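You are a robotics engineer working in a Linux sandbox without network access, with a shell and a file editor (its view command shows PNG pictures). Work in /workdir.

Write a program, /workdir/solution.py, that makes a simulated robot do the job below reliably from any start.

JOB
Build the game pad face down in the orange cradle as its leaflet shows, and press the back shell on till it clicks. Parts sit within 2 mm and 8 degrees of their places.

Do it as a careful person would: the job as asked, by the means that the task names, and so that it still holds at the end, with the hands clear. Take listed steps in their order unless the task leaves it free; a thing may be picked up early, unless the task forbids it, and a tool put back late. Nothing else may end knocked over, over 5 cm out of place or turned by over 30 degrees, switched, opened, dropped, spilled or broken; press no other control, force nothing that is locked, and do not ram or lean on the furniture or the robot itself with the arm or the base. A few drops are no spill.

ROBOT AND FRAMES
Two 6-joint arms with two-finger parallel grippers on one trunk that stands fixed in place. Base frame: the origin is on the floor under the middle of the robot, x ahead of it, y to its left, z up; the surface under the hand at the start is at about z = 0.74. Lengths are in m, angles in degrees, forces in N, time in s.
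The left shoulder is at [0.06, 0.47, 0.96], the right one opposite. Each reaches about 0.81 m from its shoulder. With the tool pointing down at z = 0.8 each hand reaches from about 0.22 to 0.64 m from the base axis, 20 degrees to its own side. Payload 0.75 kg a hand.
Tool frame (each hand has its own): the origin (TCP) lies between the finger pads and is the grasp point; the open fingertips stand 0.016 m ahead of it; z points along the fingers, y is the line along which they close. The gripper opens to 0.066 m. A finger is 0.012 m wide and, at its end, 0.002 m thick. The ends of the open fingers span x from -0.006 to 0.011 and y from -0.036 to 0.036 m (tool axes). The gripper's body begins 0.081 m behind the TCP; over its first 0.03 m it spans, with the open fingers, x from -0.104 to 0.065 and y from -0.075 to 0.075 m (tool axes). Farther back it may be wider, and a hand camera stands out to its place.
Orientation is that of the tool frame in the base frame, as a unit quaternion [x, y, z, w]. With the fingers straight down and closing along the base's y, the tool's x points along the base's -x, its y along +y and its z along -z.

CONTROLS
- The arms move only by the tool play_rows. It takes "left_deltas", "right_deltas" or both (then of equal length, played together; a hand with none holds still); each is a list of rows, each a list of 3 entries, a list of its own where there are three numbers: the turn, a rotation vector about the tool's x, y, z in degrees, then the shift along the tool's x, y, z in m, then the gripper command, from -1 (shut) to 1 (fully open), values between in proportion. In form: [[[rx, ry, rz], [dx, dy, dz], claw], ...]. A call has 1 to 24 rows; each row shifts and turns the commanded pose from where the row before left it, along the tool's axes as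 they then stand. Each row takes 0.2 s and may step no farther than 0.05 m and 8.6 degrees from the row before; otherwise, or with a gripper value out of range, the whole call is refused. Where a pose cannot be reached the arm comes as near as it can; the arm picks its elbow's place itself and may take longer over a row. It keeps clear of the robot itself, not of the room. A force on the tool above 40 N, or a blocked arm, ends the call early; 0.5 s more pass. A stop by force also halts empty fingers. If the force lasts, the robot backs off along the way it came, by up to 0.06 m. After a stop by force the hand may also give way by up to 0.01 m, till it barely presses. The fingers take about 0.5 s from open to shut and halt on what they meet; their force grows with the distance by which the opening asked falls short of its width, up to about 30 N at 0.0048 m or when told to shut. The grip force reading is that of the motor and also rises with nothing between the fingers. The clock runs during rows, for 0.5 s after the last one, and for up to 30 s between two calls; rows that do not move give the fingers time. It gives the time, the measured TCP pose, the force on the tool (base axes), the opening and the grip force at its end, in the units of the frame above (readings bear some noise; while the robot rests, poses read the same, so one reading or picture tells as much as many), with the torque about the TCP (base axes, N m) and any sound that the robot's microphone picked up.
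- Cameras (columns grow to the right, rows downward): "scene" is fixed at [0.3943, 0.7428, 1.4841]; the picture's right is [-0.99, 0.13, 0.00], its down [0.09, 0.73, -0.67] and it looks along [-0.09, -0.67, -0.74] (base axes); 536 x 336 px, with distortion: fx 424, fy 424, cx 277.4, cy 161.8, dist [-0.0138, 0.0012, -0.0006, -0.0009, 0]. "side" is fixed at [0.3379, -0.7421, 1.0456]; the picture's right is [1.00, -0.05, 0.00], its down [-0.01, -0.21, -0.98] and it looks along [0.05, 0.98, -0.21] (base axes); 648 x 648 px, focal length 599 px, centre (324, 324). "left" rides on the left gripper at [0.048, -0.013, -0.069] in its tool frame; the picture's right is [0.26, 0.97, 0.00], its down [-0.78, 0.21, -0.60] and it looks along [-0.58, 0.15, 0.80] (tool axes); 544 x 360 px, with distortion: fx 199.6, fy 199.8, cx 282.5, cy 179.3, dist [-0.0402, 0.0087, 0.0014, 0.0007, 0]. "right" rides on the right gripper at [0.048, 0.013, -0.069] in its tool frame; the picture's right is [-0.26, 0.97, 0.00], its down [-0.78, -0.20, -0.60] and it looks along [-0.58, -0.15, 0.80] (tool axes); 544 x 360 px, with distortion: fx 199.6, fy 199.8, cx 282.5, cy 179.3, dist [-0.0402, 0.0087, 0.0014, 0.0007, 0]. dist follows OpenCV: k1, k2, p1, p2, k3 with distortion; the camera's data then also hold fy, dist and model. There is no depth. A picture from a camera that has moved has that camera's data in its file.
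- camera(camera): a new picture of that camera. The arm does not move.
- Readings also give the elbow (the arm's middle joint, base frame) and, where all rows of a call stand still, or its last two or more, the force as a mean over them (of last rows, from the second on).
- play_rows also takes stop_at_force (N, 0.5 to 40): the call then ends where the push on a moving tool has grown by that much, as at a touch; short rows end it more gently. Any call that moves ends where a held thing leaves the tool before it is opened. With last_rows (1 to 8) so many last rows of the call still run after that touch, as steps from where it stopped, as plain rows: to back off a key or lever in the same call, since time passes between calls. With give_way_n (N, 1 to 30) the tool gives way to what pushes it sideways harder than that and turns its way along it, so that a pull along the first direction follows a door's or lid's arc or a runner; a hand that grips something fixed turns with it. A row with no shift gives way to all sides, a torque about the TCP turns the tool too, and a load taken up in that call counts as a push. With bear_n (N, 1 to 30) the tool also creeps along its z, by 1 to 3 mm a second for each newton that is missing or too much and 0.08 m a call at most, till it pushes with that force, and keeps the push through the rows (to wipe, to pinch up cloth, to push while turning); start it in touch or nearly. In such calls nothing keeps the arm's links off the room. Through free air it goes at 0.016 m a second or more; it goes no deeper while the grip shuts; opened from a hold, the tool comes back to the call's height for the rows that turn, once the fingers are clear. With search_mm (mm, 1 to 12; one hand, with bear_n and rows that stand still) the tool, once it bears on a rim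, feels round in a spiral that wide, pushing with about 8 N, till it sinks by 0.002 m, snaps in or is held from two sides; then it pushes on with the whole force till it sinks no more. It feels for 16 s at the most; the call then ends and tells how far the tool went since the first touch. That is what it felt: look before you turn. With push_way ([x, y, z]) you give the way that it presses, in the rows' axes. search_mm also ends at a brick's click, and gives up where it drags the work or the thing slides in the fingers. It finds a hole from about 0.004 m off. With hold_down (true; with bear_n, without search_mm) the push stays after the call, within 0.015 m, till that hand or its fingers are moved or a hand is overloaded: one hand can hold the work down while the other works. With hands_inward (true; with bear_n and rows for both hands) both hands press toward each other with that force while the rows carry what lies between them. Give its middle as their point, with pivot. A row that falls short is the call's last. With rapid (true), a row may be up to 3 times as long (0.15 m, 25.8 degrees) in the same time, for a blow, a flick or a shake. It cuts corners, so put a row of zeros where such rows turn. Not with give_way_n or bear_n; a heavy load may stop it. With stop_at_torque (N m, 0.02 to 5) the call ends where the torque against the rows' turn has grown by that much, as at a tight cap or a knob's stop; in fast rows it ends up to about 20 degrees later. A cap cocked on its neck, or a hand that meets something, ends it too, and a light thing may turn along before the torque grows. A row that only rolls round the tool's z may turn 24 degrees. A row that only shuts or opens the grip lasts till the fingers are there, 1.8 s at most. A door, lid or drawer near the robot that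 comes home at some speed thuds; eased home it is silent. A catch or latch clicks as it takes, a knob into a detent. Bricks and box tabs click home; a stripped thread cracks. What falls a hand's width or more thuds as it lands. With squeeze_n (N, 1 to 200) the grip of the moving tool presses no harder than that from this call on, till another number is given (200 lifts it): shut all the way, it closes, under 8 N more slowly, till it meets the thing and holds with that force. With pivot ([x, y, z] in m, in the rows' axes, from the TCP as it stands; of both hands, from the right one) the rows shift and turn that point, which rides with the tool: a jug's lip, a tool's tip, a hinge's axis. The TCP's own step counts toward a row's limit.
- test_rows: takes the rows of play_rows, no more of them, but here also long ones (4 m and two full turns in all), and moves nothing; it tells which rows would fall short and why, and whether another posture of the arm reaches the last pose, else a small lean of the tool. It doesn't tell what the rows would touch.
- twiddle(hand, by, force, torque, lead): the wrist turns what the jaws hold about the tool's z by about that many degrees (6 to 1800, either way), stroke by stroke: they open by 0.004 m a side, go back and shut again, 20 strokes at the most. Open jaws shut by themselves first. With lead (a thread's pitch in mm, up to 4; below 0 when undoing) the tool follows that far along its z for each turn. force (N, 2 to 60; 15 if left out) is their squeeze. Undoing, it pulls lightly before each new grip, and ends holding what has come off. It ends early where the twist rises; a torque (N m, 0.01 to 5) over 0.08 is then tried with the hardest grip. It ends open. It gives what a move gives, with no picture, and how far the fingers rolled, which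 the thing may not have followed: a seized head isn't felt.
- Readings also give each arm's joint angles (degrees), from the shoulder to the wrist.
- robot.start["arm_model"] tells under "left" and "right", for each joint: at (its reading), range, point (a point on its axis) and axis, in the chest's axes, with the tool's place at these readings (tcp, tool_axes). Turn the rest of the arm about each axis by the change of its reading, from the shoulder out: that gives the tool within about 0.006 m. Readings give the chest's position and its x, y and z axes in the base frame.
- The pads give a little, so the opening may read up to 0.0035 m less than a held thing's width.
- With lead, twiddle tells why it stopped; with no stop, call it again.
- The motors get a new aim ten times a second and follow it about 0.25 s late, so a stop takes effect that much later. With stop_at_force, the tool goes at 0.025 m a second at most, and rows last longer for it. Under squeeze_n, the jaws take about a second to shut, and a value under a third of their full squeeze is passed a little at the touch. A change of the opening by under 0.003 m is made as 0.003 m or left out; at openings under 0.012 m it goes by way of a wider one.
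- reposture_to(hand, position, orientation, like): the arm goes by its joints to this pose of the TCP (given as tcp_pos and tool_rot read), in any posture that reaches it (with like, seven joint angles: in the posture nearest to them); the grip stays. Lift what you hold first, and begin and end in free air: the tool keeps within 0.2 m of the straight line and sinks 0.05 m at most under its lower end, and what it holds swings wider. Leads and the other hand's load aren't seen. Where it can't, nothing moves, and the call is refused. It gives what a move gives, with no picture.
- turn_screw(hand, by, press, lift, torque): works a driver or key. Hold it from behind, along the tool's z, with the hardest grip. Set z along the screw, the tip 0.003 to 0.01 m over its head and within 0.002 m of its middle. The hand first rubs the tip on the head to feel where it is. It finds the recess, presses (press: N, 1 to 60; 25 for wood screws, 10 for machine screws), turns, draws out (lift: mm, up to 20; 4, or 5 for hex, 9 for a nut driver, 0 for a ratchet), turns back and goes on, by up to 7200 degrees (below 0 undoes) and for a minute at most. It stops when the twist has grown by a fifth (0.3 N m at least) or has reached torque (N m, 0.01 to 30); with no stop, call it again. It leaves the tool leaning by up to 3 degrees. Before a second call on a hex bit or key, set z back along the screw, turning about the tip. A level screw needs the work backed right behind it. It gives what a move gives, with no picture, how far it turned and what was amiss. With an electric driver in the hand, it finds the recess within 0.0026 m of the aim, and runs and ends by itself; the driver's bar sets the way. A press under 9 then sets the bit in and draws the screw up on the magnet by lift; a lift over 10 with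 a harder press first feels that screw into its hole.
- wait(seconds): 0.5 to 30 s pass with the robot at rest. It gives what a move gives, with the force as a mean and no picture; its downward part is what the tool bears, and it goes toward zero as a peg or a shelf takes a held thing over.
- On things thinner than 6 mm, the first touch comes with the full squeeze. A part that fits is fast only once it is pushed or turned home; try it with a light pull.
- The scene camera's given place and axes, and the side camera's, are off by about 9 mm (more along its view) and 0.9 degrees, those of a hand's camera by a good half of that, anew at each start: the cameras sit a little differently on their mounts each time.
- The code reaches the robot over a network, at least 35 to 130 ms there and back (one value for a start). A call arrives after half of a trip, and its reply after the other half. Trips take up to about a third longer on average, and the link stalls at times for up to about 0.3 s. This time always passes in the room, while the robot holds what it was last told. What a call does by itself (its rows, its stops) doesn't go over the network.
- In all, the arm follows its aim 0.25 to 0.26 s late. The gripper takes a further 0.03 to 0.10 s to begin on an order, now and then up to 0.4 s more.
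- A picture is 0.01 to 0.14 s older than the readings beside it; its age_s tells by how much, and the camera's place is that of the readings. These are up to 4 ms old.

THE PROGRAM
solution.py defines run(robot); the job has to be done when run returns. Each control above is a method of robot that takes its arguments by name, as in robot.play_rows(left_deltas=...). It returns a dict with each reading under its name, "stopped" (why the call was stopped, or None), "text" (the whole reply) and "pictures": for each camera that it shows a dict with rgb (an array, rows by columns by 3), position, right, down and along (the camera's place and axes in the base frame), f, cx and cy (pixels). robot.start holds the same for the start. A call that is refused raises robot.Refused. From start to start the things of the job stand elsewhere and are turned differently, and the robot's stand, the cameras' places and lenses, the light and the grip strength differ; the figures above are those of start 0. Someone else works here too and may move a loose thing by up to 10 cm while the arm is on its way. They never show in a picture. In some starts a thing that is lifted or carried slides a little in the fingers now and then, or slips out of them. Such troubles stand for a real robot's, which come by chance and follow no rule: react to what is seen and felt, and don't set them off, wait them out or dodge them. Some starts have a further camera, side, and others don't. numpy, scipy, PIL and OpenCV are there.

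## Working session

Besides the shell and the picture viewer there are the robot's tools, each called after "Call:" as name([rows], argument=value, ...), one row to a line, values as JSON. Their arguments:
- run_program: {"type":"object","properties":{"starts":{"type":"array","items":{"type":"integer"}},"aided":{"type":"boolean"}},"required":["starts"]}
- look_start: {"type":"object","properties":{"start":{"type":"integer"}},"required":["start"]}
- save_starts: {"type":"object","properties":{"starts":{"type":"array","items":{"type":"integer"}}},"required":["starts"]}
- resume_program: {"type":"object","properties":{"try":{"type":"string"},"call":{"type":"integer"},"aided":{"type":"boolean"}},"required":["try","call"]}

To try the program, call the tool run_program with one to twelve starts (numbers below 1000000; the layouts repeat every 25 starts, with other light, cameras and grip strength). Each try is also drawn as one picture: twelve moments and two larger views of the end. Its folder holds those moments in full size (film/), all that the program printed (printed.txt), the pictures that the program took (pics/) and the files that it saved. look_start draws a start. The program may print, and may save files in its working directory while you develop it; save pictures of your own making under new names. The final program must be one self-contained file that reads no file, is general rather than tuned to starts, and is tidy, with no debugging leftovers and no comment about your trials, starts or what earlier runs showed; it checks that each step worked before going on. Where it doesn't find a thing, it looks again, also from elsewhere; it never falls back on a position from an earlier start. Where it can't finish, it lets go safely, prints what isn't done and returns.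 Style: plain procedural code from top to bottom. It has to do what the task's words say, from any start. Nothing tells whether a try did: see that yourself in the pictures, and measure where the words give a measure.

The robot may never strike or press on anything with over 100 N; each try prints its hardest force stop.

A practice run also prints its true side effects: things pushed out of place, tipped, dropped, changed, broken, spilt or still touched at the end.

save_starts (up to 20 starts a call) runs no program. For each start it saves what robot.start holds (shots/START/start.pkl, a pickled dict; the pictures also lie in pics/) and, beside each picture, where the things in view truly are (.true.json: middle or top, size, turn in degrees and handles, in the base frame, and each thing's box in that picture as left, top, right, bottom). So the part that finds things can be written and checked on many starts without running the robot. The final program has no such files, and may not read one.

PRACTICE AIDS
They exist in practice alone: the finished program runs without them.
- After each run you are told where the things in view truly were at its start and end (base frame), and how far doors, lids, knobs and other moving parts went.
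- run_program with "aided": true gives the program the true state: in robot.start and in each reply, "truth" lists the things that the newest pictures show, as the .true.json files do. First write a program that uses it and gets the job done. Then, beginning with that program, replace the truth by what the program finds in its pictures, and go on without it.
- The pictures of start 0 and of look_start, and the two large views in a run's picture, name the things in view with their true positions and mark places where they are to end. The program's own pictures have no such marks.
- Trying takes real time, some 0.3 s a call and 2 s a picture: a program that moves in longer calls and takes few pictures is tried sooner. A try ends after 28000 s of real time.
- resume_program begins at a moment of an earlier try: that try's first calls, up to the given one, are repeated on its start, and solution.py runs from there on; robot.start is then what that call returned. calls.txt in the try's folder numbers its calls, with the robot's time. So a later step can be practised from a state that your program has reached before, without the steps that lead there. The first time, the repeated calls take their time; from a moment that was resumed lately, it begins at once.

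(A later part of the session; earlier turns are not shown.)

```bash
cd /workdir && cat src/i_job.py
```

```text
# ---------------------------------------------------------------- looking round

# Where a hand looks from: x, y toward its own side, z, and how far the tool leans back.
FIRST_ROUND = ((0.33, 0.15, 1.0, 15), (0.40, 0.2, 1.0, 12), (0.46, 0.15, 1.0, 2))
CLOSER_ROUND = ((0.52, 0.3, 0.94, -8), (0.40, 0.32, 0.93, 8), (0.28, 0.3, 0.93, 12), (0.27, 0.08, 0.92, 8),
                (0.35, 0.08, 0.92, 5), (0.42, 0.1, 0.92, 0), (0.5, 0.12, 0.92, -12))


def survey_from(job, arm, x, y, z, lean):
    side = np.sign(SHOULDER[arm.hand][1])
    arm.claw = 1.0
    travel(job, arm, shift(x, y * side, z) @ rot("y", lean) @ rot("z", -15 * side) @ DOWN)
    view = look(job, arm)
    for part in sorted(job.parts, key=lambda part: (part.pose is None, -part.size.prod())):
        if part.pose is None:
            discover(job, view, part)
        elif not part.done:
            track(job, view, part)
    note_mat(job, view)


def search(job, part):
    """Look over the table from more and more places until the part is found."""
    for spots, arm in product((FIRST_ROUND, CLOSER_ROUND), sorted(job.arms, key=lambda arm: arm.parked)):
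        for spot in spots:
            if part.pose is None:
                survey_from(job, arm, *spot)
    return part.pose is not None


def spot_under(part):
    pose = where(part)
    return shift(*pose[:2, 3], TABLE_Z) @ rot("z", yaw_of(pose))


def side_view(job, arm, middle, like):
    """A tool pose, turned about like this one, from which the camera sees a point closely and aslant."""
    maps, points = obstacles(job, None), hand_points(WIDEST)
    fingers = apply(arm.eye, points)
    fingers /= np.linalg.norm(fingers, axis=1, keepdims=True)
    choices = []
    for bearing, distance, tip in product(range(0, 360, 20), (0.14, 0.16, 0.18), (0, -15, 15)):
        axes, way = like @ rot("y", tip), (rot("z", bearing) @ rot("y", 42))[:3, 2]
        pose = make_pose((axes @ inverse(arm.eye))[:3, :3], middle + distance * way) @ arm.eye
        ray = apply(arm.eye @ inverse(pose), middle) / distance
        if abs(ray[0]) < ray[2] and -0.6 < ray[1] / ray[2] < 0.35 and np.max(fingers @ ray) < np.cos(np.radians(14)):
            behind = job.bare[cells(middle - np.outer(np.arange(5, 45) * MM, way))]
            choices.append((strain(arm, shift(0, 0, -0.022) @ pose, points, maps) + 25 * distance + abs(tip) / 50
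                            + norm(ray[:2]) - 2 * behind.mean(), pose))
    cost, pose = min(choices, key=lambda choice: choice[0], default=(np.inf, None))
    return pose if cost < np.inf else like


def inspect(job, arm, part):
    """Look closely at a loose part. If it isn't where it was, seek it in the rest of the picture."""
    view, spot = look(job, arm), spot_under(part)
    if not (part.sure and track(job, view, part) or recognise(job, view, part, spot)):
        part.missed.append(spot[:2, 3])
        forget(job, part)
        discover(job, view, part)
    note_stumps(job, view)
    return part.pose is not None


# ---------------------------------------------------------------- picking up

def hover_over(job, part):
    """Bring a hand over a part, with the part in plain view there. Gives the plan for taking it, or None."""
    arm, job.stumps[:] = None, False
    for _ in range(6):
        plan = make_plan(job, part)
        if plan is None:
            return None
        hover = where(part) @ plan.grasp @ shift(0, 0, -0.04)
        if (plan.arm is arm and part.sure and angle_between(hover, where(arm)) < 12
                and norm(hover[:3, 3] - where(arm)[:3, 3]) < 0.02 and arm.claw == claw_for(plan.width + TAKING_GAPE)):
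            return plan
        arm = plan.arm
        if not part.sure and part.size[0] < 0.1:
            arm.claw = 1.0
            travel(job, arm, side_view(job, arm, apply(where(part), part.size * UP / 2), hover))
        else:
            if arm.claw != claw_for(plan.width + TAKING_GAPE):
                set_jaws(job, arm, plan.width + TAKING_GAPE)
            if not travel(job, arm, hover):
                job.failed.append(where(part) @ plan.grasp)
        if not inspect(job, arm, part):
            return None
    return None


def close_on(job, plan, part):
    """Shut the fingers on a part. False, with the fingers open again, if they don't hold it."""
    arm = plan.arm
    set_jaws(job, arm, 0, part.squeeze)
    note("closed", arm.opening * 1e3, "of", plan.width * 1e3, "force", job.reply[arm.hand + "_gripper_force"], job.reply[arm.hand + "_contact_force"])  #dev
    if not -0.0045 < arm.opening - plan.width < 0.002:
        set_jaws(job, arm, plan.width + TAKING_GAPE)
        return False
    planned = inverse(plan.grasp)
    slip = to_twist(shift(*-FINGERTIP) @ relative(job, arm, part)[0] @ plan.grasp @ shift(*FINGERTIP))
    held = shift(*FINGERTIP) @ from_twist(slip * (1, 1, 0, 1, 0, 1)) @ shift(*-FINGERTIP) @ planned
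    suppose(job, part, held, grip_doubt(held, (2, 2, 1.5), (0.7, 0.2, 0.6)), arm)
    return True


def grip_doubt(held, degrees, millimetres):
    """Covariance of a held part's pose, from how it may turn and slide between the fingertips."""
    change = adjoint(inverse(held) @ shift(*FINGERTIP - (0, 0, 0.002)))
    return change @ variance(degrees, millimetres) @ change.T


def pick_up(job, part):
    """Take hold of a part. Gives the plan by which it is held, or None."""
    plan = hover_over(job, part)
    if plan is None:
        return None
    arm = plan.arm
    back = shift(0, 0, (max(part.size[2], STUMP_HEIGHT) + 0.004 - tip_height(plan.grasp)) / plan.grasp[2, 2])
    nudge(job, arm, where(part) @ plan.grasp @ back)
    if track(job, look(job, arm), part):
        goal = where(part) @ plan.grasp
        sunk = TABLE_Z + 0.003 - tip_height(goal)
        gauge = make_gauge(shift(*FINGERTIP), (0.8, 1.5, 1.5), (1.0, 0.8, 1.0) if part.kind == "key" else 1.3)
        if settle(job, arm, shift(0, 0, max(sunk, 0)) @ goal, gauge, 5):
            if sunk > 0:
                nudge(job, arm, goal, touching=True)
                note("tips over table", (tip_height(where(arm)) - TABLE_Z) * 1e3, "part", height_over(part, shift(0, 0, TABLE_Z)), tilt_of(where(part)))  #dev
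            if close_on(job, plan, part):
                nudge(job, arm, shift(0, 0, 0.012) @ where(arm))
                return plan if watch_load(job, arm, part) else None
    job.failed += [where(part) @ plan.grasp @ turn for turn in (np.eye(4), shift(*2 * FINGERTIP[:2], 0) @ rot("z", 180))]
    nudge(job, arm, where(part) @ plan.grasp @ shift(0, 0, -0.03))
    part.sure = False
    return None


# ---------------------------------------------------------------- putting down

def watch_load(job, arm, part):
    """Look at the assembly and at how the held part sits in the fingers. False if it has slipped out of them."""
    if arm.opening < 0.004:
        note("LOST", part.name, truth_of(part))  #dev
        forget(job, part)
        set_jaws(job, arm, WIDEST)
        return False
    view = look(job, arm)
    track(job, view, base_of(job, part))
    loosen(job, part, grip_doubt(part.pose, (0.5, 1, 0.5), (0.15, 0.05, 0.15)))
    if not track(job, view, part):
        slip = grip_doubt(part.pose, (2, 6, 2), (2, 0.2, 2))
        loosen(job, part, slip)
        note("SLIPPED?", truth_of(part))  #dev
        if not track(job, view, part, 0.75):
            loosen(job, part, -0.7 * slip)
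    return True


def tool_for(part, pose, height=0.0):
    """The tool pose that holds a part so many millimetres over a pose."""
    return shift(0, 0, height * MM) @ pose @ inverse(part.pose)


def easiest_turn(job, arm, part, pose):
    """Of the turns of a held part that look alike at this pose, the one that strains the arm least."""
    maps, points = obstacles(job, part), hand_points(min(arm.opening + LEAVING_GAPE, WIDEST))
    costs = [(strain(arm, tool_for(part, pose @ turn), points, maps)
              + 0.002 * norm(joints_for(arm.hand, tool_for(part, pose @ turn)) - arm.q), turn)
             for turn in alike_turns(part)]
    cost, turn = min(costs, key=lambda entry: entry[0])
    return turn if cost < np.inf else None


def load_gauge(part, play, height):
    """Gauge for a held part: within play (mm) sideways at its ends, within height (mm), and about level."""
    half = part.size / 2 / MM
    tilts = np.minimum(np.degrees(1.2 / half[1::-1]), 2.5)
    return make_gauge(part.pose, np.r_[tilts, min(np.degrees(1.4 * play / half[0]), 4)], (play, play, height))


def lower(job, arm, part, aim):
    """Lower a held part step by step. True when it is low enough to be let go, False if something holds it up."""
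    height = min(height_over(part, aim), part.gate + 0.5)
    while True:
        nudge(job, arm, tool_for(part, aim, max(height - 3, part.let_go - 2)), touching=True)
        before, height = height, height_over(part, aim)
        note("   lower", to_twist(inverse(aim) @ where(part)) * _U, job.reply[arm.hand + "_contact_force"])  #dev
        if height < part.let_go + 0.5 or height > before - 1:
            return height < part.let_go + 0.5


def feel_gate(job, part, seat):
    """The held part has come to rest on its guides: that tells its height better than the pictures do."""
    pose, matrix = relative(job, base_of(job, part), part)
    matrix, miss = pose[2:3, :3] @ matrix[3:], seat[2, 3] + (part.gate - 0.2) * MM - pose[2, 3]
    if miss ** 2 < 9 * (matrix @ job.doubt @ matrix.T).item() + MM ** 2:
        information = np.eye(1) / (0.5 * MM) ** 2
        correct(job, matrix, information, information[0] * miss, 0)


def feed_in(job, arm, part, seat):
    """Line a held part up, lower it, and feel for its guides where it rests on them. True once it is in them."""
    base = base_of(job, part)
    settle(job, arm, tool_for(part, where(base) @ seat, part.gate + 3), load_gauge(part, 1.5 * part.play, 2), 3)
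    note("at gate", to_twist(inverse(where(base) @ seat) @ where(part)) * _U, truth_of(part))  #dev
    if lower(job, arm, part, where(base) @ seat):
        return True
    if part.kind == "key":
        feel_gate(job, part, seat)
    aim, outward = where(base) @ seat, rot("z", arm.q[0])[:3, 0] * MM
    level = height_over(part, aim)
    for offset in (-0.7, -1.8, -0.5, 0.7, 1.9):
        rub(job, arm, tool_for(part, shift(*offset * outward) @ aim, level))
        note("   rub", to_twist(inverse(aim) @ where(part)) * _U, job.reply[arm.hand + "_contact_force"])  #dev
        if height_over(part, aim) < level - 0.8:
            if lower(job, arm, part, aim):
                return True
            level = height_over(part, aim)
    return level < part.inside


def height_over(part, pose):
    return float(where(part)[2, 3] - pose[2, 3]) / MM


def let_go(job, arm, part, parent):
    """Open the fingers a little and draw the hand back."""
    attach(job, part, parent)
    set_jaws(job, arm, arm.opening + LEAVING_GAPE + MM)
    nudge(job, arm, shift(0, 0, 0.015) @ where(arm) @ shift(0, 0, -0.015))
    set_jaws(job, arm, WIDEST)


def put_down(job, arm, part, spot=None):
    """Set a held part down on the mat: at this spot, or else at the nearest free one that the hand can reach."""
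    spots = sorted(free_spots(job, part, [yaw_of(where(part))]), key=lambda free: norm((free - where(part))[:2, 3]))
    for spot in ([] if spot is None else [spot]) + spots[:200:10] + [spot_under(part)]:
        turn = easiest_turn(job, arm, part, spot)
        if turn is not None:
            spot = spot @ turn
            break
    travel(job, arm, tool_for(part, spot, 12))
    if watch_load(job, arm, part):
        nudge(job, arm, tool_for(part, spot, -1), touching=True)
        note("put down at", height_over(part, spot))  #dev
        let_go(job, arm, part, None)
        part.sure = False


def put_in(job, arm, part):
    """Bring a held part into its seat and let go of it there. Gives that seat, or None if the part won't go in."""
    base = base_of(job, part)
    turn = easiest_turn(job, arm, part, shift(0, 0, part.let_go * MM) @ where(base) @ part.seat)
    if turn is None:
        return None
    seat = part.seat @ turn
    if part.size[0] > 0.1:
        travel(job, arm, shift(*where(base)[:3, 1] * -0.045) @ tool_for(part, where(base) @ seat, part.gate + 30))
        if not watch_load(job, arm, part):
            return None
        nudge(job, arm, tool_for(part, where(base) @ seat, part.gate + 20))
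    elif not (travel(job, arm, tool_for(part, where(base) @ seat, part.gate + 22)) and watch_load(job, arm, part)):
        return None
    for twist in (0, 1, -1, 0, 2, -2):
        twisted = seat @ rot("z", twist * np.degrees(2.4 * part.play * MM / max(part.size[0], 0.03)))
        nudge(job, arm, tool_for(part, where(base) @ twisted, part.gate + 7))
        if not watch_load(job, arm, part):
            return None
        entered = feed_in(job, arm, part, twisted)
        if base is job.shell:
            loosen(job, base, variance((0, 0, 0.3), (0.5, 0.5, 0)))
        if entered:
            let_go(job, arm, part, base)
            return seat
        nudge(job, arm, shift(0, 0, 0.005) @ where(arm), touching=True)
        loosen(job, part, grip_doubt(part.pose, (0.5, 3, 0.5), (0.3, 0.05, 0.3)))
    return None


def check_seat(job, arm, part, seat):
    """Look from the side at a part that was let go at its seat. It is done if it is seen lying in it."""
    base, hand = base_of(job, part), where(arm)
    for turn in (0, -60 * np.sign(arm.q[5])):
        travel(job, arm, side_view(job, arm, apply(where(base) @ seat, part.size * UP), hand @ rot("z", turn)))
        view = look(job, arm)
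        for height in (0, part.gate / 2, part.gate):
            suppose(job, part, shift(0, 0, height * MM) @ seat, variance((2, 2, 2), (0.5, 0.5, 1.5)), base)
            if height == 0:
                track(job, view, base)
            part.sure = track(job, view, part)
            if part.sure:
                miss = to_twist(inverse(seat) @ part.pose)
                part.done = norm(miss[3:]) < 0.0016 and norm(miss[:2] * part.size[1::-1]) < 0.003
                note("RESULT", part.name, part.done, miss * _U, truth_of(part))  #dev
                break
        if part.done:
            return True
    if not part.sure:
        note("RESULT", part.name, "unseen", truth_of(part))  #dev
        forget(job, part)
    return False


def touch_top(job, arm, part, x=0.0):
    """Set the shut fingers down on a part that lies in the assembly."""
    maps, points, top = obstacles(job, part), hand_points(0), apply(where(part), (x, 0, part.size[2]))
    poses = [make_pose((rot("z", arm.q[0]) @ rot("y", -lean) @ rot("z", turn) @ DOWN)[:3, :3], top) @ shift(*-FINGERTIP)
             for lean in range(0, 40, 5) for turn in (0, 90, -90)]
    pose = min(poses, key=lambda pose: strain(arm, pose, points, maps) + (tilt_of(DOWN @ pose) / 25) ** 2)
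    arm.claw = -1.0
    travel(job, arm, shift(0, 0, 0.025) @ pose)
    track(job, look(job, arm), part if part.kind == "lid" else job.shell)
    pose = shift(*apply(where(part), (x, 0, part.size[2])) - top) @ pose
    nudge(job, arm, shift(0, 0, pose[2, 3] + FINGERTIP @ pose[2, :3] - tip_height(pose)) @ pose, touching=True)


def press_home(job, arm, lid):
    """Press on the back shell, harder and harder, until it clicks."""
    for x in (0, -0.04, 0.04):
        touch_top(job, arm, lid, x)
        for force in (12, 18, 24, 30, 30):
            play(job, arm, [arm.command] * 8, bear_n=force, push_way=(-where(arm)[2, :3]).tolist())
            arm.in_step = False
            note("PRESS", x, force, job.reply[arm.hand + "_contact_force"], apply(inverse(where(lid)) @ where(arm), FINGERTIP) * 1e3)  #dev
            if "snap" in job.reply["text"] or "click" in job.reply["text"]:
                return True
    return False


def read_rings(job, arm):
    """Give each button the hole whose ring has its colour."""
    travel(job, arm, side_view(job, arm, apply(where(job.shell), (-0.045, 0, 0.009)), where(arm)))
    view = look(job, arm)
    track(job, view, job.shell)
    misfit = []
    for hole in BUTTON_HOLES:
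        pixels = project(view, apply(world_in(view) @ where(job.shell), at_height(circle(14.8, *hole), 9.1) * MM))
        colour = np.median(cv2.remap(view.image, np.float32([pixels]), None, cv2.INTER_LINEAR)[0], axis=0)
        misfit.append({paint: norm(tone(colour) - tone(PAINT[paint])) ** 2 for paint in BUTTON_COLOURS})
    order = min(permutations(BUTTON_COLOURS), key=lambda order: sum(ring[paint] for ring, paint in zip(misfit, order)))
    note("RINGS", order, np.array([list(ring.values()) for ring in misfit]).round(2).tolist())  #dev
    job.shell.mesh = make_mesh(front_shell_faces(order))
    for part in job.parts:
        if part.name.endswith("button"):
            part.seat[:2, 3] = np.array(BUTTON_HOLES[order.index(part.paint)]) * MM


# ---------------------------------------------------------------- the job

def begin(robot):
    """Set up the two arms, the parts and the filter."""
    arms, parts = [], make_parts()
    for index, hand in enumerate(HANDS):
        reading = read_pose(robot.start, hand)
        arms.append(SimpleNamespace(
            kind="arm", hand=hand, slot=len(ARM_DOUBT) * index + np.arange(len(ARM_DOUBT)),
            errors=np.zeros(len(ARM_DOUBT)), q=joints_for(hand, reading), command=reading, in_step=False,
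            parked=False, opening=robot.start[hand + "_gripper_width"], claw=1.0, eye_quality=-1.0,
            lead=LEAD.copy(), lead_doubt=np.diag(LEAD_DOUBT.ravel() ** 2), learnt_at=np.zeros(6)))
        calibrate_camera(arms[-1], robot.start["pictures"][hand])
    for index, part in enumerate(parts):
        part.slot = 2 * len(ARM_DOUBT) + 6 * index + np.arange(6)
    return SimpleNamespace(robot=robot, reply=robot.start, arms=arms, parts=parts, cradle=parts[0],
                           shell=parts[1], bare=np.zeros(MAP_SIZE, bool), free=np.zeros(MAP_SIZE, bool),
                           stumps=np.zeros(MAP_SIZE, bool), failed=[],
                           doubt=np.diag(np.r_[ARM_DOUBT, ARM_DOUBT, np.zeros(6 * len(parts))] ** 2))


def install(job, part):
    """Bring one part to its seat, trying again after whatever goes wrong."""
    for _ in range(10):
        if not search(job, part):
            return False
        plan = pick_up(job, part)
        if plan is None:
            continue
        arm, seat = plan.arm, put_in(job, plan.arm, part) if plan.spot is None else None
        if load_of(job, arm):
            put_down(job, arm, part, plan.spot)
        elif seat is not None and check_seat(job, arm, part, seat):
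            if part is job.shell:
                read_rings(job, arm)
            if part.kind != "lid" or press_home(job, arm, part):
                return True
            part.done = False
    return False


def run(robot):
    job = resumed(robot)  #dev
    if job is None:  #dev
        job = begin(robot)
        DEV.job = job  #dev
        for arm, spot in product(job.arms[::-1], FIRST_ROUND):
            survey_from(job, arm, *spot)
        search(job, job.cradle)
        if yaw_of(job.cradle.pose) > 0:
            job.shell.seat = job.shell.seat @ rot("z", 180)
    for part in job.parts[1:]:
        if part.done: continue  #dev
        checkpoint(job, part)  #dev
        if not install(job, part):
            print("Not done:", part.name)
            break
    for arm in job.arms:
        travel(job, arm, PARK[arm.hand])
```

```bash
cd /workdir && cat src/a_kin.py src/b_mesh.py src/c_models.py
```

```text
from itertools import permutations, product
from types import SimpleNamespace

import cv2
import numpy as np
from scipy.spatial.transform import Rotation

MM = 0.001
TABLE_Z = 0.74
HANDS = ("left", "right")


# ---------------------------------------------------------------- poses

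def rot(axis, degrees):
    c, s = np.cos(np.radians(degrees)), np.sin(np.radians(degrees))
    i, j = {"x": (1, 2), "y": (2, 0), "z": (0, 1)}[axis]
    pose = np.eye(4)
    pose[i, i], pose[i, j], pose[j, i], pose[j, j] = c, -s, s, c
    return pose


def shift(x, y, z):
    pose = np.eye(4)
    pose[:3, 3] = x, y, z
    return pose


def make_pose(axes, origin):
    pose = np.eye(4)
    pose[:3, :3], pose[:3, 3] = axes, origin
    return pose


def inverse(pose):
    return make_pose(pose[:3, :3].T, -pose[:3, :3].T @ pose[:3, 3])


def apply(pose, points):
    return np.asarray(points) @ pose[:3, :3].T + pose[:3, 3]


def from_twist(twist):
    """Pose of a rotation vector (radians) followed by a translation."""
    return make_pose(cv2.Rodrigues(np.array(twist[:3], float))[0], twist[3:])


def to_twist(pose):
    return np.r_[Rotation.from_matrix(pose[:3, :3]).as_rotvec(), pose[:3, 3]]


def adjoint(pose):
    """Matrix that takes a small twist from the pose's own frame to the frame it is given in."""
    matrix = np.kron(np.eye(2), pose[:3, :3])
    matrix[3:, :3] = np.cross(pose[:3, 3], pose[:3, :3].T).T
    return matrix


def twist_scale(degrees, millimetres):
    return np.r_[np.radians(np.ones(3) * degrees), np.ones(3) * millimetres * MM]


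def variance(degrees, millimetres):
    return np.diag(twist_scale(degrees, millimetres) ** 2)


def norm(vector):
    return float(np.linalg.norm(vector))


def wrap(degrees, period=360.0):
    return (degrees + period / 2) % period - period / 2


def yaw_of(pose):
    return float(np.degrees(np.arctan2(pose[1, 0], pose[0, 0])))


def tilt_of(pose):
    return float(np.degrees(np.arccos(np.clip(pose[2, 2], -1, 1))))


def angle_between(a, b):
    return float(np.degrees(np.arccos(np.clip((np.sum(a[:3, :3] * b[:3, :3]) - 1) / 2, -1, 1))))


# ---------------------------------------------------------------- arm kinematics

SHOULDER = {"left": np.array([0.06, 0.47, 0.96]), "right": np.array([0.06, -0.47, 0.96])}
UPPER_ARM, FOREARM, HAND_LENGTH, UPPER_ARM_BEND = 0.3059, 0.3, 0.2, 11.23
JOINT_LOW = np.array([-110.0, -60.0, 25.0, -95.0, 16.0, -168.0])
JOINT_HIGH = np.array([110.0, 67.0, 160.0, 95.0, 118.0, 168.0])
DOWN = rot("y", 180)


def forward(hand, q):
    """Tool pose for the six moving joints (degrees, signs as on the right arm)."""
    upper, fore = np.radians(q[1] + UPPER_ARM_BEND), np.radians(q[1] + q[2])
    wrist = shift(UPPER_ARM * np.sin(upper) + FOREARM * np.sin(fore), 0,
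                  UPPER_ARM * np.cos(upper) + FOREARM * np.cos(fore))
    return (shift(*SHOULDER[hand]) @ rot("z", q[0]) @ wrist @ rot("y", q[1] + q[2]) @ rot("z", q[3])
            @ rot("y", q[4]) @ rot("z", q[5]) @ shift(0, 0, HAND_LENGTH))


def joints_for(hand, pose):
    """Joint angles (elbow up) that give a tool pose, or that stretch toward it if it is too far away."""
    wrist = pose[:3, 3] - HAND_LENGTH * pose[:3, 2] - SHOULDER[hand]
    cosine = np.clip((wrist @ wrist - UPPER_ARM ** 2 - FOREARM ** 2) / (2 * UPPER_ARM * FOREARM), -1, 0.99)
    bend = np.arccos(cosine)
    upper = (np.arctan2(np.hypot(wrist[0], wrist[1]), wrist[2])
             - np.arctan2(FOREARM * np.sin(bend), UPPER_ARM + FOREARM * cosine))
    waist = np.degrees(np.arctan2(wrist[1], wrist[0]))
    shoulder, elbow = np.degrees(upper) - UPPER_ARM_BEND, np.degrees(bend) + UPPER_ARM_BEND
    m = (rot("z", waist) @ rot("y", shoulder + elbow))[:3, :3].T @ pose[:3, :3]
    wrist_angles = np.arctan2(m[1, 2], m[0, 2]), np.arccos(np.clip(m[2, 2], -1, 1)), np.arctan2(m[2, 1], -m[2, 0])
    return np.r_[waist, shoulder, elbow, np.degrees(wrist_angles)]


def slopes_of(function, values):
    """How the pose that a function gives twists, in its own frame, with each of the values."""
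    back = inverse(function(values))
    return np.array([to_twist(back @ function(values + step)) for step in 1e-4 * np.eye(len(values))]).T / 1e-4


def gravity_loads(q):
    """The weight's torque on each joint, in arbitrary units."""
    def height(angles):
        tool = forward("right", angles)
        return (UPPER_ARM * np.cos(np.radians(angles[1] + UPPER_ARM_BEND))
                + 1.6 * (tool[2, 3] - HAND_LENGTH * tool[2, 2]) + 0.1 * tool[2, 2])

    return (height(q) - np.array([height(q + step) for step in 0.01 * np.eye(6)])) / np.radians(0.01)


# ---------------------------------------------------------------- shapes (mm, in each thing's own frame)

def box(length, width, x=0.0, y=0.0):
    return np.array([(1, -1), (1, 1), (-1, 1), (-1, -1)]) * (length / 2, width / 2) + (x, y)


def circle(diameter, x=0.0, y=0.0, corners=24):
    angles = np.arange(corners) * 2 * np.pi / corners
    return np.c_[np.cos(angles), np.sin(angles)] * diameter / 2 + (x, y)


def rounded(length, width, radius, x=0.0, y=0.0):
    angles = np.radians(np.add.outer([-90, 0, 90, 180], np.linspace(0, 90, 5))).ravel()
    centres = np.repeat(box(length - 2 * radius, width - 2 * radius, x, y), 5, axis=0)
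    return centres + radius * np.c_[np.cos(angles), np.sin(angles)]


def cross(span, arm, x=0.0, y=0.0):
    corners = np.outer(1j ** np.arange(4), [span - arm * 1j, span + arm * 1j, arm + arm * 1j]).ravel() / 2
    return np.c_[corners.real + x, corners.imag + y]


def at_height(outline, z):
    return np.c_[outline, np.full(len(outline), z)]


def walls(lower, upper):
    return [[np.array([lower[i - 1], lower[i], upper[i], upper[i - 1]])] for i in range(len(lower))]


def loft(colour, levels, holes=()):
    """Faces of a solid through (outline, height) levels, with holes right through it."""
    rings = [at_height(outline, z) for outline, z in levels]
    low = [at_height(hole, levels[0][1]) for hole in holes]
    high = [at_height(hole, levels[-1][1]) for hole in holes]
    faces = [[rings[-1]] + high, [rings[0][::-1]] + low]
    for lower, upper in zip(rings, rings[1:]):
        faces += walls(lower, upper)
    for lower, upper in zip(low, high):
        faces += walls(lower[::-1], upper[::-1])
    return [(colour, loops) for loops in faces]


def slab(colour, outline, bottom, top, holes=()):
    return loft(colour, [(outline, bottom), (outline, top)], holes)


def make_mesh(faces):
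    """Arrays (m) of the edges and planes of a list of (colour, loops) faces."""
    loops = [(i, loop * MM) for i, (_, face) in enumerate(faces) for loop in face]
    normal = np.array([np.cross(face[0], np.roll(face[0], -1, axis=0)).sum(axis=0) for _, face in faces])
    return SimpleNamespace(
        start=np.vstack([loop for _, loop in loops]),
        end=np.vstack([np.roll(loop, -1, axis=0) for _, loop in loops]),
        face=np.concatenate([np.full(len(loop), i) for i, loop in loops]),
        normal=normal / np.linalg.norm(normal, axis=1, keepdims=True),
        middle=np.array([face[0].mean(axis=0) * MM for _, face in faces]),
        paint=np.array([list(PAINT).index(colour) for colour, _ in faces]))


# ---------------------------------------------------------------- the game pad, its cradle and the fingers

PAINT = {"mat": (96, 135, 116), "vague": (30, 30, 30), "finger": (30, 32, 30), "navy": (72, 80, 108),
         "cradle": (205, 125, 62), "steel": (170, 170, 170), "black": (58, 57, 60), "charcoal": (78, 78, 84),
         "yellow": (220, 185, 70), "orange": (225, 125, 55), "teal": (50, 155, 150), "purple": (130, 70, 175),
         "white": (215, 213, 205), "grey": (145, 145, 150), "lime": (120, 190, 118), "pink": (222, 140, 160),
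         "green": (55, 140, 85)}
BUTTON_COLOURS = ("orange", "teal", "white", "purple")
BUTTON_HOLES = ((-55, 10), (-35, 10), (-55, -10), (-35, -10))
FINGERTIP = np.array([4.9, 0, 16.46]) * MM


def pin(x, y, boss, boss_top, width, waist, top):
    levels = [(circle(size, x, y, 12), z) for size, z in ((width, boss_top), (width, waist), (0.54 * width, top))]
    return slab("navy", circle(boss, x, y, 16), 3, boss_top) + loft("navy", levels)


def front_shell_faces(ring_colours):
    inside = rounded(159.1, 49.1, 8.4)
    round_holes = [circle(12, x, y) for x, y in BUTTON_HOLES]
    menu_holes = [box(12.45, 6.05, x, -11) for x in (-9.5, 9.5)]
    cross_holes = [cross(26.7, 9.7, 45)]
    faces = (slab("navy", rounded(168, 58.1, 12.9), 0, 14, [inside])
             + slab("navy", rounded(162.2, 52.3, 10), 14, 16.6, [inside])
             + slab("navy", inside, 0, 3, round_holes + menu_holes + cross_holes)
             + slab("navy", rounded(38, 38, 1.5, -45), 3, 8.9, round_holes)
             + slab("navy", rounded(38, 12, 1.5, 0, -11), 3, 8.9, menu_holes)
             + slab("navy", rounded(32, 32, 1.5, 45), 3, 8.9, cross_holes))
    for colour, (x, y), hole in zip(ring_colours, BUTTON_HOLES, round_holes):
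        faces += slab(colour, circle(17.7, x, y), 8.9, 9.1, [hole])
    for x, y in ((45, 19), (45, -19), (-45, 19), (-45, -19), (12, 3), (-12, 3)):
        faces += pin(x, y, 5.6, 11.5, 3.15, 12.3, 16.1)
    return faces + pin(72, 6, 8, 16.1, 4, 21, 23) + pin(-72, 6, 8, 16.1, 4, 21, 23)


def guide(length, width, x, y, outward):
    """A block of the cradle with its inner top edge cut away."""
    foot, (dx, dy) = box(length, width, x, y), 2.5 * np.array(outward)
    top = box(length - abs(dx), width - abs(dy), x + dx / 2, y + dy / 2)
    return loft("cradle", [(foot, 5), (foot, 14.3), (top, 17.4)])


def cradle_faces():
    faces = slab("cradle", rounded(200, 84, 6), 0, 5)
    for end in (-1, 1):
        faces += slab("cradle", box(18, 58, 75 * end), 5, 11) + slab("cradle", box(6, 6.6, 0, 25.6 * end), 5, 11)
        faces += guide(7, 28, 88 * end, 0, (end, 0))
        for side in (-1, 1):
            faces += slab("steel", circle(5.6, 93.1 * end, 34 * side, 16), 5, 6.2)
            faces += guide(16, 7, 64.1 * end, 33 * side, (0, side))
    return faces


def key_faces(colour, stem, flange, stem_length, height):
    return slab(colour, stem, 0, stem_length) + slab(colour, flange, stem_length, height)


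def pad_faces(colour, length, width, holes, domes):
    faces = slab(colour, rounded(length, width, 3), 0, 2, [circle(3.7, x, y, 12) for x, y in holes])
    for x, y in domes:
        faces += loft(colour, [(circle(11.4, x, y, 16), 2), (circle(5.8, x, y, 16), 3.95)])
        faces += slab("black", circle(4.8, x, y, 12), 3.95, 4.1)
    return faces


def board_faces():
    return (slab("green", rounded(153, 43, 5), 0, 1.8, [circle(4.65, x, 6, 16) for x in (-72, 72)])
            + slab("white", box(27.8, 13.8, 0, 11), 1.8, 10.8) + slab("steel", circle(20, 38, -6), 1.8, 6.7)
            + slab("black", box(20, 5.6, -36, -8), 1.8, 5))


def back_shell_faces():
    outline = rounded(168, 58, 12.8)
    return loft("charcoal", [(outline, 0), (outline, 16), (rounded(167.6, 57.6, 12.8), 16.8)])


def finger_levels(opening, side):
    """Cross sections of one finger in the tool's frame, from its root to its tip."""
    sections = ((-68, -26, 24, 7, 27), (-51, -23, 30, 6, 25), (-40, -19.5, 28, 5.3, 21), (-30, -15.5, 20, 4.4, 18),
                (-20, -13.04, 17.12, 3.49, 14.1), (16.46, 0, 9.87, -0.06, 1.69))
    return [(box(front - rear, thick, (front + rear) / 2, side * (opening / MM / 2 + gap + thick / 2)), z)
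            for z, rear, front, gap, thick in sections]


def finger_mesh(opening):
    faces = []
    for side in (1, -1):
        levels = finger_levels(opening, side)
        faces += loft("finger", levels[-2:]) + loft("vague", levels[:-1])
    return make_mesh(faces)


# Lengths in mm. bite: how far the fingertips pass the point gripped; floor: the lowest they may come, over the
# part's foot; gate: the height over its seat at which a part meets its guides; play: how well it is lined up there;
# inside: the height below which it surely is in them; let_go: that at which it is released; squeeze: the grip in N.
KINDS = {
    "cradle": dict(bite=0, floor=0, gate=0, play=0, inside=0, let_go=0, squeeze=0),
    "shell": dict(bite=4, floor=3, gate=6.4, play=1.0, inside=3.5, let_go=0.8, squeeze=25),
    "key": dict(bite=3.5, floor=5, gate=12.4, play=0.5, inside=9.6, let_go=7, squeeze=30),
    "pad": dict(bite=2.5, floor=-1.5, gate=4.6, play=0.7, inside=2.8, let_go=1.5, squeeze=10),
    "board": dict(bite=3, floor=3.5, gate=6.9, play=0.7, inside=3.5, let_go=1, squeeze=20),
    "lid": dict(bite=4, floor=4, gate=2.6, play=0.5, inside=1.7, let_go=0.8, squeeze=25),
}


def make_part(name, kind, faces, turns, seat, grips):
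    """turns: how many turns about z look alike; grips: (x, y, z, turn of the hand, width)."""
    mesh = make_mesh(faces)
    return SimpleNamespace(name=name, kind=kind, mesh=mesh, paint=faces[0][0], size=np.ptp(mesh.start, axis=0),
                           turns=turns, seat=shift(*np.array(seat) * MM), grips=grips, pose=None, parent=None,
                           sure=False, upset=False, done=False, missed=[], **KINDS[kind])


def make_parts():
    """The cradle, then the parts in the order of the leaflet."""
    across = [(x, 0, 9, turn, 58) for turn in (0, 180) for x in (0, -20, 20, -38, 38)]
    pins = (0, 19), (0, -19)
    sides = [(0, y, 1, 90, 38) for y in (0, -6, 6, -10, 10)] + [(x, 0, 1, 0, 46) for x in (0, -8, 8)]
    menu_key = key_faces("yellow", box(11.4, 5.2), box(15, 9.4), 11.4, 13.8)
    return [
        make_part("cradle", "cradle", cradle_faces(), 2, (0, 0, 0), []),
        make_part("front shell", "shell", front_shell_faces(["steel"] * 4), 1, (0, 0, 11), across),
        *[make_part(name, "key", menu_key, 2, (x, -11, -2.5), [(0, 0, 12.6, 0, 9.4), (0, 0, 12.6, 90, 15)])
          for name, x in (("first menu key", -9.5), ("second menu key", 9.5))],
        make_part("direction key", "key", key_faces("black", cross(25.3, 8.3), circle(30, corners=32), 12.4, 14.6),
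                  4, (45, 0, -3.5), [(0, 0, 13.5, turn, 30) for turn in range(0, 90, 15)]),
        *[make_part(colour + " button", "key", key_faces(colour, circle(11), circle(15), 12.4, 14.4),
                    24, (0, 0, -3.3), [(0, 0, 13.4, 0, 15)]) for colour in BUTTON_COLOURS],
        make_part("menu contact pad", "pad", pad_faces("pink", 36, 26, ((12, 8), (-12, 8)), ((9.5, -6), (-9.5, -6))),
                  1, (0, -5, 11.5), [(0, y, 1, turn, 36) for y in (6.5, 3, 0, -4) for turn in (90, 270)]
                  + [(x, 0, 1, turn, 26) for x in (0, -7, 7) for turn in (0, 180)]),
        make_part("direction contact pad", "pad", pad_faces("grey", 38, 46, pins, circle(2, corners=4) * (10, 9.5)),
                  2, (45, 0, 11.5), sides),
        make_part("button contact pad", "pad", pad_faces("lime", 38, 46, pins, box(20, 20)), 2, (-45, 0, 11.5), sides),
        make_part("circuit board", "board", board_faces(), 1, (0, 0, 16.1),
                  [(0, 11, 7, turn, 27.8 if turn % 180 else 13.8) for turn in range(0, 360, 90)]),
        make_part("back shell", "lid", back_shell_faces(), 2, (0, 0, 14), across[:5]),
    ]
```

```bash
cd /workdir && cat src/d_vision.py src/e_belief.py
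```

```text
# ---------------------------------------------------------------- drawing the model as a camera would see it

FINE = 2
FINGERS = -2
MAT = -1


def make_view(picture):
    """The picture without lens distortion, at FINE times its size."""
    rows, columns = picture["rgb"].shape[:2]
    lens = np.array([[picture["f"], 0, picture["cx"]], [0, picture.get("fy", picture["f"]), picture["cy"]], [0, 0, 1]])
    focal, centre = picture["f"] * FINE, np.array([picture["cx"], picture["cy"]]) * FINE
    ideal = np.array([[focal, 0, centre[0]], [0, focal, centre[1]], [0, 0, 1]])
    maps = cv2.initUndistortRectifyMap(lens, np.array(picture.get("dist", np.zeros(5)), float), None, ideal,
                                       (columns * FINE, rows * FINE), cv2.CV_32FC1)
    image = cv2.remap(picture["rgb"].astype(np.float32), *maps, cv2.INTER_CUBIC, borderMode=cv2.BORDER_REPLICATE)
    return SimpleNamespace(image=image, focal=focal, centre=centre, size=np.array(image.shape[1::-1]))


def project(view, points):
    return points[..., :2] / np.maximum(points[..., 2:], 0.002) * view.focal + view.centre


def rays(view, pixels):
    return np.concatenate([(pixels - view.centre) / view.focal, np.ones(np.shape(pixels)[:-1] + (1,))], axis=-1)


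def counted(first, counts):
    """Which run each entry belongs to, and its value, for runs first, first + 1, ... of these lengths."""
    run = np.repeat(np.arange(len(counts)), counts)
    return run, np.arange(len(run)) + np.repeat(first - np.cumsum(counts) + counts, counts)


def render(view, bodies, corner, size, zoom=1.0):
    """Rasterise (owner, mesh, pose in the camera) bodies: the face and 1 / depth at each pixel of a window."""
    width, height = int(size[0] * zoom), int(size[1] * zoom)
    lens = SimpleNamespace(focal=view.focal * zoom, centre=(view.centre - corner + 0.5) * zoom - 0.5)
    nearest = np.zeros(width * height, np.int64)
    owners, paints, normals = [[MAT]], [[0]], [np.zeros((1, 3))]
    for owner, mesh, pose in bodies:
        normal = mesh.normal @ pose[:3, :3].T
        offset = np.sum(normal * apply(pose, mesh.middle), axis=1)
        facing = offset[mesh.face] < -1e-6
        a, b, face = apply(pose, mesh.start[facing]), apply(pose, mesh.end[facing]), mesh.face[facing]
        cut = (a[:, 2] < 0.002) != (b[:, 2] < 0.002)
        knee = a[cut] + (b[cut] - a[cut]) * (0.002 - a[cut, 2:]) / (b[cut, 2:] - a[cut, 2:])
        a, b = project(lens, np.vstack([a[~cut], a[cut], knee])), project(lens, np.vstack([b[~cut], knee, b[cut]]))
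        face = np.r_[face[~cut], face[cut], face[cut]]
        ends = np.clip(np.ceil(np.sort(np.c_[a[:, 1], b[:, 1]])), 0, height).astype(int)
        edge, row = counted(ends[:, 0], ends[:, 1] - ends[:, 0])
        x = a[edge, 0] + (row - a[edge, 1]) * (b - a)[edge, 0] / (b - a)[edge, 1]
        order = np.lexsort((x, row, face[edge]))
        x = np.clip(np.ceil(x[order]), 0, width).astype(int).reshape(-1, 2)
        row, face = row[order[::2]], face[edge[order[::2]]]
        plane = normal[face] / offset[face, None] * 1e7
        near = np.sum(plane * rays(lens, np.c_[x[:, 0], row]), axis=1).astype(np.int64) << 16
        slope = (plane[:, 0] / lens.focal).astype(np.int64) << 16
        span, step = counted(0, x[:, 1] - x[:, 0])
        np.maximum.at(nearest, (row * width + x[:, 0])[span] + step,
                      (near + face + sum(map(len, owners)))[span] + slope[span] * step)
        owners.append([owner] * len(normal))
        paints.append(mesh.paint)
        normals.append(normal)
    nearest = nearest.reshape(height, width)
    return SimpleNamespace(face=(nearest & 0xFFFF).astype(np.int32), near=(nearest >> 16).astype(np.float32) / 1e7,
                           owner=np.concatenate(owners), paint=np.concatenate(paints), normal=np.vstack(normals))


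def shade(drawing, up):
    """Expected colour of each face under light from above."""
    level = np.where(drawing.owner == MAT, 1.0, drawing.normal @ up)
    return (np.array(list(PAINT.values()))[drawing.paint] * (0.6 + 0.4 * level[:, None])).astype(np.float32)


def sums_by(index, values, count):
    return np.stack([np.bincount(index, values[:, c], count) for c in range(values.shape[1])], axis=1)


def adapt_colours(drawing, colour, image, inner):
    """Face colours as the picture shows them at the inner pixels; thin faces follow others of their paint."""
    face = drawing.face[inner]
    seen, area = sums_by(face, image[inner], len(colour)), np.bincount(face, minlength=len(colour))[:, None]
    expected = colour * area
    gain = (seen.sum() + 1) / (expected.sum() + 1)
    paint_gain = ((sums_by(drawing.paint, seen, len(PAINT)) + 500 * gain)
                  / (sums_by(drawing.paint, expected, len(PAINT)) + 500))
    return ((seen + 6 * colour * paint_gain[drawing.paint]) / (area + 6)).astype(np.float32)


def grow(mask, pixels):
    return cv2.dilate(mask.astype(np.uint8), np.ones((2 * pixels + 1,) * 2, np.uint8)) > 0


def slopes(image):
    return cv2.Sobel(image, cv2.CV_32F, 1, 0, scale=1 / 8), cv2.Sobel(image, cv2.CV_32F, 0, 1, scale=1 / 8)


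def window_for(view, bodies, owner, margin):
    """Corner and size of the part of the picture round a body, or None if it is out of view."""
    points = np.vstack([apply(pose, mesh.start) for who, mesh, pose in bodies if who == owner])
    pixels = project(view, points)
    low = np.maximum(pixels.min(axis=0) - margin, 0).astype(int) // 4 * 4
    high = np.minimum(pixels.max(axis=0) + margin, view.size).astype(int) // 4 * 4
    return (low, high - low) if points[:, 2].max() > 0.02 and np.all(high - low >= 16) else None


def cut_out(view, corner, size):
    return view.image[corner[1]:corner[1] + size[1], corner[0]:corner[0] + size[0]]


# ---------------------------------------------------------------- matching the drawing to the picture

CLOSE_SEARCH = ((10, True), (5, True))
WIDE_SEARCH = ((16, False), (8, True), (5, True))
PLAIN_EDGE = np.exp(-np.arange(-5, 6) ** 2 / 6).astype(np.float32)


def edge_field(image):
    """Colour gradients, saturated so that faint and strong edges count nearly alike."""
    field = np.dstack(slopes(cv2.GaussianBlur(image, (0, 0), 0.9)))
    return field / np.sqrt(np.sum(field ** 2, axis=2, keepdims=True) + 36)


def best_shift(view, bodies, owner, up, reach):
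    """Slide the drawn body over the picture by up to reach pixels: the best score and its shift."""
    window = window_for(view, bodies, owner, 8)
    if window is None:
        return 0.0, np.zeros(2)
    corner, size = window
    step = 4 if size.prod() > 60000 else 2
    reach = int(np.ceil(reach / step))
    drawing = render(view, bodies, corner, size, 2 / step)
    who = drawing.owner[drawing.face[::2, ::2]]
    drawn = edge_field(cv2.resize(shade(drawing, up)[drawing.face], None, fx=0.5, fy=0.5, interpolation=cv2.INTER_AREA))
    drawn *= (grow(who == owner, 1) & ~(grow(who == FINGERS, 2) & (owner != FINGERS)))[..., None]
    around = size + 2 * reach * step
    seen = cv2.getRectSubPix(view.image, tuple(map(int, around)), tuple(map(float, corner + (size - 1) / 2)))
    seen = edge_field(cv2.resize(seen, tuple(map(int, around // step)), interpolation=cv2.INTER_AREA))
    score = sum(cv2.matchTemplate(seen[..., c:c + 3].copy(), drawn[..., c:c + 3].copy(), cv2.TM_CCORR) for c in (0, 3))
    row, column = np.unravel_index(score.argmax(), score.shape)
    return float(score.max() / (np.sum(drawn ** 2) + 5)), (np.array([column, row]) - reach) * step


def profiles(image, pixels, normals, half):
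    """Colour slopes across edges, averaged a little along them."""
    across = np.arange(-half - 1, half + 2)[None, :, None] * normals[:, None]
    total = 0
    for side in (-2, 0, 2):
        places = (pixels[:, None] + across + side * normals[:, None, ::-1] * (1, -1)).astype(np.float32)
        total = total + cv2.remap(image, places, None, cv2.INTER_LINEAR, borderMode=cv2.BORDER_REPLICATE)
    return (total[:, 2:] - total[:, :-2]) / 6


def match_edges(view, bodies, owner, up, reach, adapt):
    """Points on the body's drawn edges, and how well the picture fits at each offset across them."""
    window = window_for(view, bodies, owner, 14)
    if window is None:
        return None
    corner, size = window
    drawing = render(view, bodies, corner, size)
    colour = shade(drawing, up)
    sharp = colour[drawing.face]
    jump = np.zeros(drawing.face.shape, bool)
    jump[:, 1:] |= cv2.transform(cv2.absdiff(sharp[:, 1:], sharp[:, :-1]), np.ones((1, 3))) > 18
    jump[1:] |= cv2.transform(cv2.absdiff(sharp[1:], sharp[:-1]), np.ones((1, 3))) > 18
    who = drawing.owner[drawing.face]
    vague = drawing.paint[drawing.face] == list(PAINT).index("vague")
    usable = jump & grow(who == owner, 1) & ~grow(vague | (who == FINGERS) & (owner != FINGERS), 6)
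    row, column = np.nonzero(usable[8:-8, 8:-8])
    keep = np.unique(row // 3 * size[0] + column // 3, return_index=True)[1]
    keep = keep[np.linspace(0, len(keep) - 1, min(len(keep), 1200)).astype(int)]
    row, column = row[keep] + 8, column[keep] + 8
    beside = np.array([(0, 0), (0, -1), (-1, 0)])
    side = beside[drawing.near[row[:, None] + beside[:, 0], column[:, None] + beside[:, 1]].argmax(axis=1)]
    row, column = row + side[:, 0], column + side[:, 1]
    own = who[row, column] == owner
    row, column = row[own], column[own]
    if len(row) < 12:
        return None
    inner = ~grow(jump, 2)
    adapted = adapt_colours(drawing, colour, cut_out(view, corner, size), inner)
    faces = drawing.face[inner & (who == owner)]
    tint = np.median(off_colour(adapted[faces], colour[faces])) if len(faces) else 0.0
    colour = adapted if adapt else colour
    if size.prod() < 50000:
        drawn = cv2.resize(colour[render(view, bodies, corner, size, 2).face], None, fx=0.5, fy=0.5,
                           interpolation=cv2.INTER_AREA)
    else:
        drawn = colour[drawing.face]
    dx, dy = slopes(cv2.GaussianBlur(sharp, (0, 0), 1.5))
    patch = np.mgrid[-2:3, -2:3].reshape(2, 1, -1)
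    dx, dy = (d[row[:, None] + patch[0], column[:, None] + patch[1]] for d in (dx, dy))
    angle = 0.5 * np.arctan2(2 * np.sum(dx * dy, axis=(1, 2)), np.sum(dx * dx - dy * dy, axis=(1, 2)))
    normals, pixels = np.c_[np.cos(angle), np.sin(angle)], np.c_[column, row].astype(float)
    taper = np.hanning(13)[1:-1].astype(np.float32)
    model = profiles(cv2.GaussianBlur(drawn, (0, 0), 1.4), pixels, normals, 5)
    seen = profiles(view.image, pixels + corner, normals, 5 + reach)
    seen = np.lib.stride_tricks.sliding_window_view(seen, len(taper), axis=1)
    shared = np.einsum("nsck,nkc->ns", seen, model * taper[:, None])
    seen_power = np.einsum("nsck,nsck,k->ns", seen, seen, taper)
    model_power = np.einsum("nkc,nkc,k->n", model, model, taper)[:, None]
    fit = shared / np.sqrt((seen_power + 0.08 * model_power + 15) * (model_power + 15))
    if adapt:
        step = np.einsum("nsck,k->nsc", seen, PLAIN_EDGE * taper) / np.sqrt(PLAIN_EDGE ** 2 @ taper)
        single = np.sum(np.einsum("nkc,k->nc", model, PLAIN_EDGE * taper) ** 2, axis=1)[:, None] + 15
        single = single > 0.85 * model_power * (PLAIN_EDGE ** 2 @ taper)
        fit = np.maximum(fit, 0.75 * single * np.linalg.norm(step, axis=2) / np.sqrt(seen_power + 20))
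    points = rays(view, pixels + corner) / drawing.near[row, column, None]
    return SimpleNamespace(points=points, pixels=pixels + corner, normals=normals, fit=fit, tint=float(tint))


def off_colour(seen, painted):
    """How far colours are from their paint, allowing for shade and for glare."""
    seen, painted = ((colours + 8) / np.sum(colours + 8, axis=-1, keepdims=True) - 1 / 3 for colours in (seen, painted))
    strength = np.sum(seen * painted, axis=-1, keepdims=True) / (np.sum(painted ** 2, axis=-1, keepdims=True) + 1e-9)
    return np.linalg.norm(seen - np.clip(strength, 0.4, 1.4) * painted, axis=-1)


def edge_offsets(edges, expected, spread):
    """For each edge point the best fitting offset near the expected one, and how well it fits."""
    reach = edges.fit.shape[1] // 2
    before, fit, after = edges.fit[:, :-2], edges.fit[:, 1:-1], edges.fit[:, 2:]
    offsets = np.arange(1 - reach, reach) + 0.5 * (after - before) / np.maximum(2 * fit - before - after, 1e-6)
    merit = np.where((fit >= before) & (fit > after), fit, 0) / (1 + ((offsets - expected[:, None]) / spread) ** 2 / 4)
    best = np.arange(len(fit)), merit.argmax(axis=1)
    return np.where(merit[best] > 0, offsets[best], 0), np.where(merit[best] > 0, fit[best], 0)


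def edge_motion(view, edges, pose, local):
    """How far edge points have moved across their edges at this pose, and how that changes with the pose."""
    points = apply(pose, local)
    moved = np.sum((project(view, points) - edges.pixels) * edges.normals, axis=1)
    along = np.c_[edges.normals, -np.sum(edges.normals * points[:, :2], axis=1) / points[:, 2]]
    along = (along * view.focal / points[:, 2:]) @ pose[:3, :3]
    return moved, np.c_[np.cross(local, along), along]


def fit_pose(view, bodies, owner, up, pose, prior, doubt, passes):
    """Refine a body's pose in the camera from the picture's edges, given a prior pose and its covariance."""
    stiffness, drawn_at = np.linalg.inv(doubt), next(p for who, _, p in bodies if who == owner)
    for reach, adapt in passes:
        moved = [(who, mesh, pose @ inverse(drawn_at) @ p if who == owner else p) for who, mesh, p in bodies]
        edges = match_edges(view, moved, owner, up, reach, adapt)
        if edges is None:
            return None
        local = apply(inverse(pose), edges.points)
        noise = 0.6 ** 2 * (1 + len(local) / 100)
        for spread in np.geomspace(reach / 2, 0.7, 8):
            expected, jacobian = edge_motion(view, edges, pose, local)
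            offsets, fit = edge_offsets(edges, expected, spread)
            error = offsets - expected
            weight = np.clip(fit * 2 - 0.8, 0, 1) ** 2 / (1 + (error / spread / 1.5) ** 2) ** 2
            information = jacobian.T @ (jacobian * weight[:, None]) / noise
            pull = jacobian.T @ (weight * error) / noise
            step = np.linalg.solve(information + stiffness, pull - stiffness @ to_twist(inverse(prior) @ pose))
            pose = pose @ from_twist(step)
    good = (fit > 0.55) & (np.abs(error) < 1.5)
    return SimpleNamespace(pose=pose, information=information, pull=pull - information @ step, share=good.mean(),
                           count=int(good.sum()), tint=edges.tint, quality=float(weight.mean()))


# ---------------------------------------------------------------- where things are: one Kalman filter for all

# An arm's errors: joint offsets and the give of shoulder and elbow (degrees), the place of its base, a fixed twist
# of the tool, and a twist that drifts as the posture changes.
DRIFT = twist_scale(0.25, 0.7)
ARM_DOUBT = np.r_[0.8, 1.0, 1.2, 2.0, 2.0, 2.0, 0.5, 1.0, 3 * MM, 3 * MM, 4 * MM, twist_scale(0.3, 1.0), DRIFT]
TOOL_OFFSET = np.array([0, 0, 0, -1.1, 0, -2.5]) * MM


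def tool_pose(arm, q, errors=None):
    """Where the tool truly is when the motors read q."""
    errors = arm.errors if errors is None else errors
    upper, fore = np.sin(np.radians([q[1] + UPPER_ARM_BEND, q[1] + q[2]]))
    give = np.r_[0, errors[6] * (0.8 * upper + 0.5 * fore), errors[7] * 0.5 * fore, 0, 0, 0]
    return (shift(*errors[8:11]) @ forward(arm.hand, q + errors[:6] + give)
            @ from_twist(TOOL_OFFSET + errors[11:17] + errors[17:]))


def motor_angles(arm, pose):
    """What the motors read when the tool truly is at this pose."""
    q = joints_for(arm.hand, pose)
    for _ in range(4):
        q = joints_for(arm.hand, forward(arm.hand, q) @ inverse(tool_pose(arm, q)) @ pose)
    return q


def arm_moved(job, arm, q):
    keep, slot = np.exp(-(0.6 + norm((q - arm.q) * (1.5, 1.5, 1, 0.7, 0.7, 0.4))) / 60), arm.slot[17:]
    arm.q = q
    arm.errors[17:] *= keep
    job.doubt[slot] *= keep
    job.doubt[:, slot] *= keep
    job.doubt[slot, slot] += (1 - keep ** 2) * DRIFT ** 2


def where(thing):
    """Pose in the base frame of a hand or a part."""
    if thing.kind == "arm":
        return tool_pose(thing, thing.q)
    return thing.pose if thing.parent is None else where(thing.parent) @ thing.pose


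def sensitivity(job, thing):
    """How the pose of a hand or a part twists with each state of the filter."""
    matrix = np.zeros((6, len(job.doubt)))
    if thing.kind == "arm":
        matrix[:, thing.slot] = slopes_of(lambda errors: tool_pose(thing, thing.q, errors), thing.errors)
        return matrix
    matrix[:, thing.slot] = np.eye(6)
    return matrix if thing.parent is None else matrix + adjoint(inverse(thing.pose)) @ sensitivity(job, thing.parent)


def relative(job, frame, part):
    """Pose of a part as seen from a hand, another part or (None) the base, and its sensitivity."""
    if frame is None:
        return where(part), sensitivity(job, part)
    pose = inverse(where(frame)) @ where(part)
    return pose, sensitivity(job, part) - adjoint(inverse(pose)) @ sensitivity(job, frame)


def loosen(job, part, doubt):
    job.doubt[np.ix_(part.slot, part.slot)] += doubt


def attach(job, part, parent):
    """From now on the part rides with this hand or part, or (None) stays on the table."""
    change = np.eye(len(job.doubt))
    part.pose, change[part.slot] = relative(job, parent, part)
    part.parent, job.doubt = parent, change @ job.doubt @ change.T


def suppose(job, part, pose, doubt, parent=None):
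    """Drop what was known about a part and start from this pose."""
    part.pose, part.parent = pose, parent
    job.doubt[part.slot] = 0
    job.doubt[:, part.slot] = 0
    loosen(job, part, doubt)


def forget(job, part):
    suppose(job, part, None, 0)
    part.sure = part.done = False


def correct(job, matrix, information, pull, noise):
    """Take in a measurement of matrix @ state, given by its information and its weighted surprise."""
    shared = job.doubt @ matrix.T
    gain = shared @ np.linalg.inv(information @ (matrix @ shared + noise) + np.eye(len(matrix)))
    job.doubt -= gain @ information @ shared.T
    job.doubt = (job.doubt + job.doubt.T) / 2
    step = gain @ pull
    for arm in job.arms:
        arm.errors = arm.errors + step[arm.slot]
    for part in job.parts:
        if part.pose is not None:
            part.pose = part.pose @ from_twist(step[part.slot])
```

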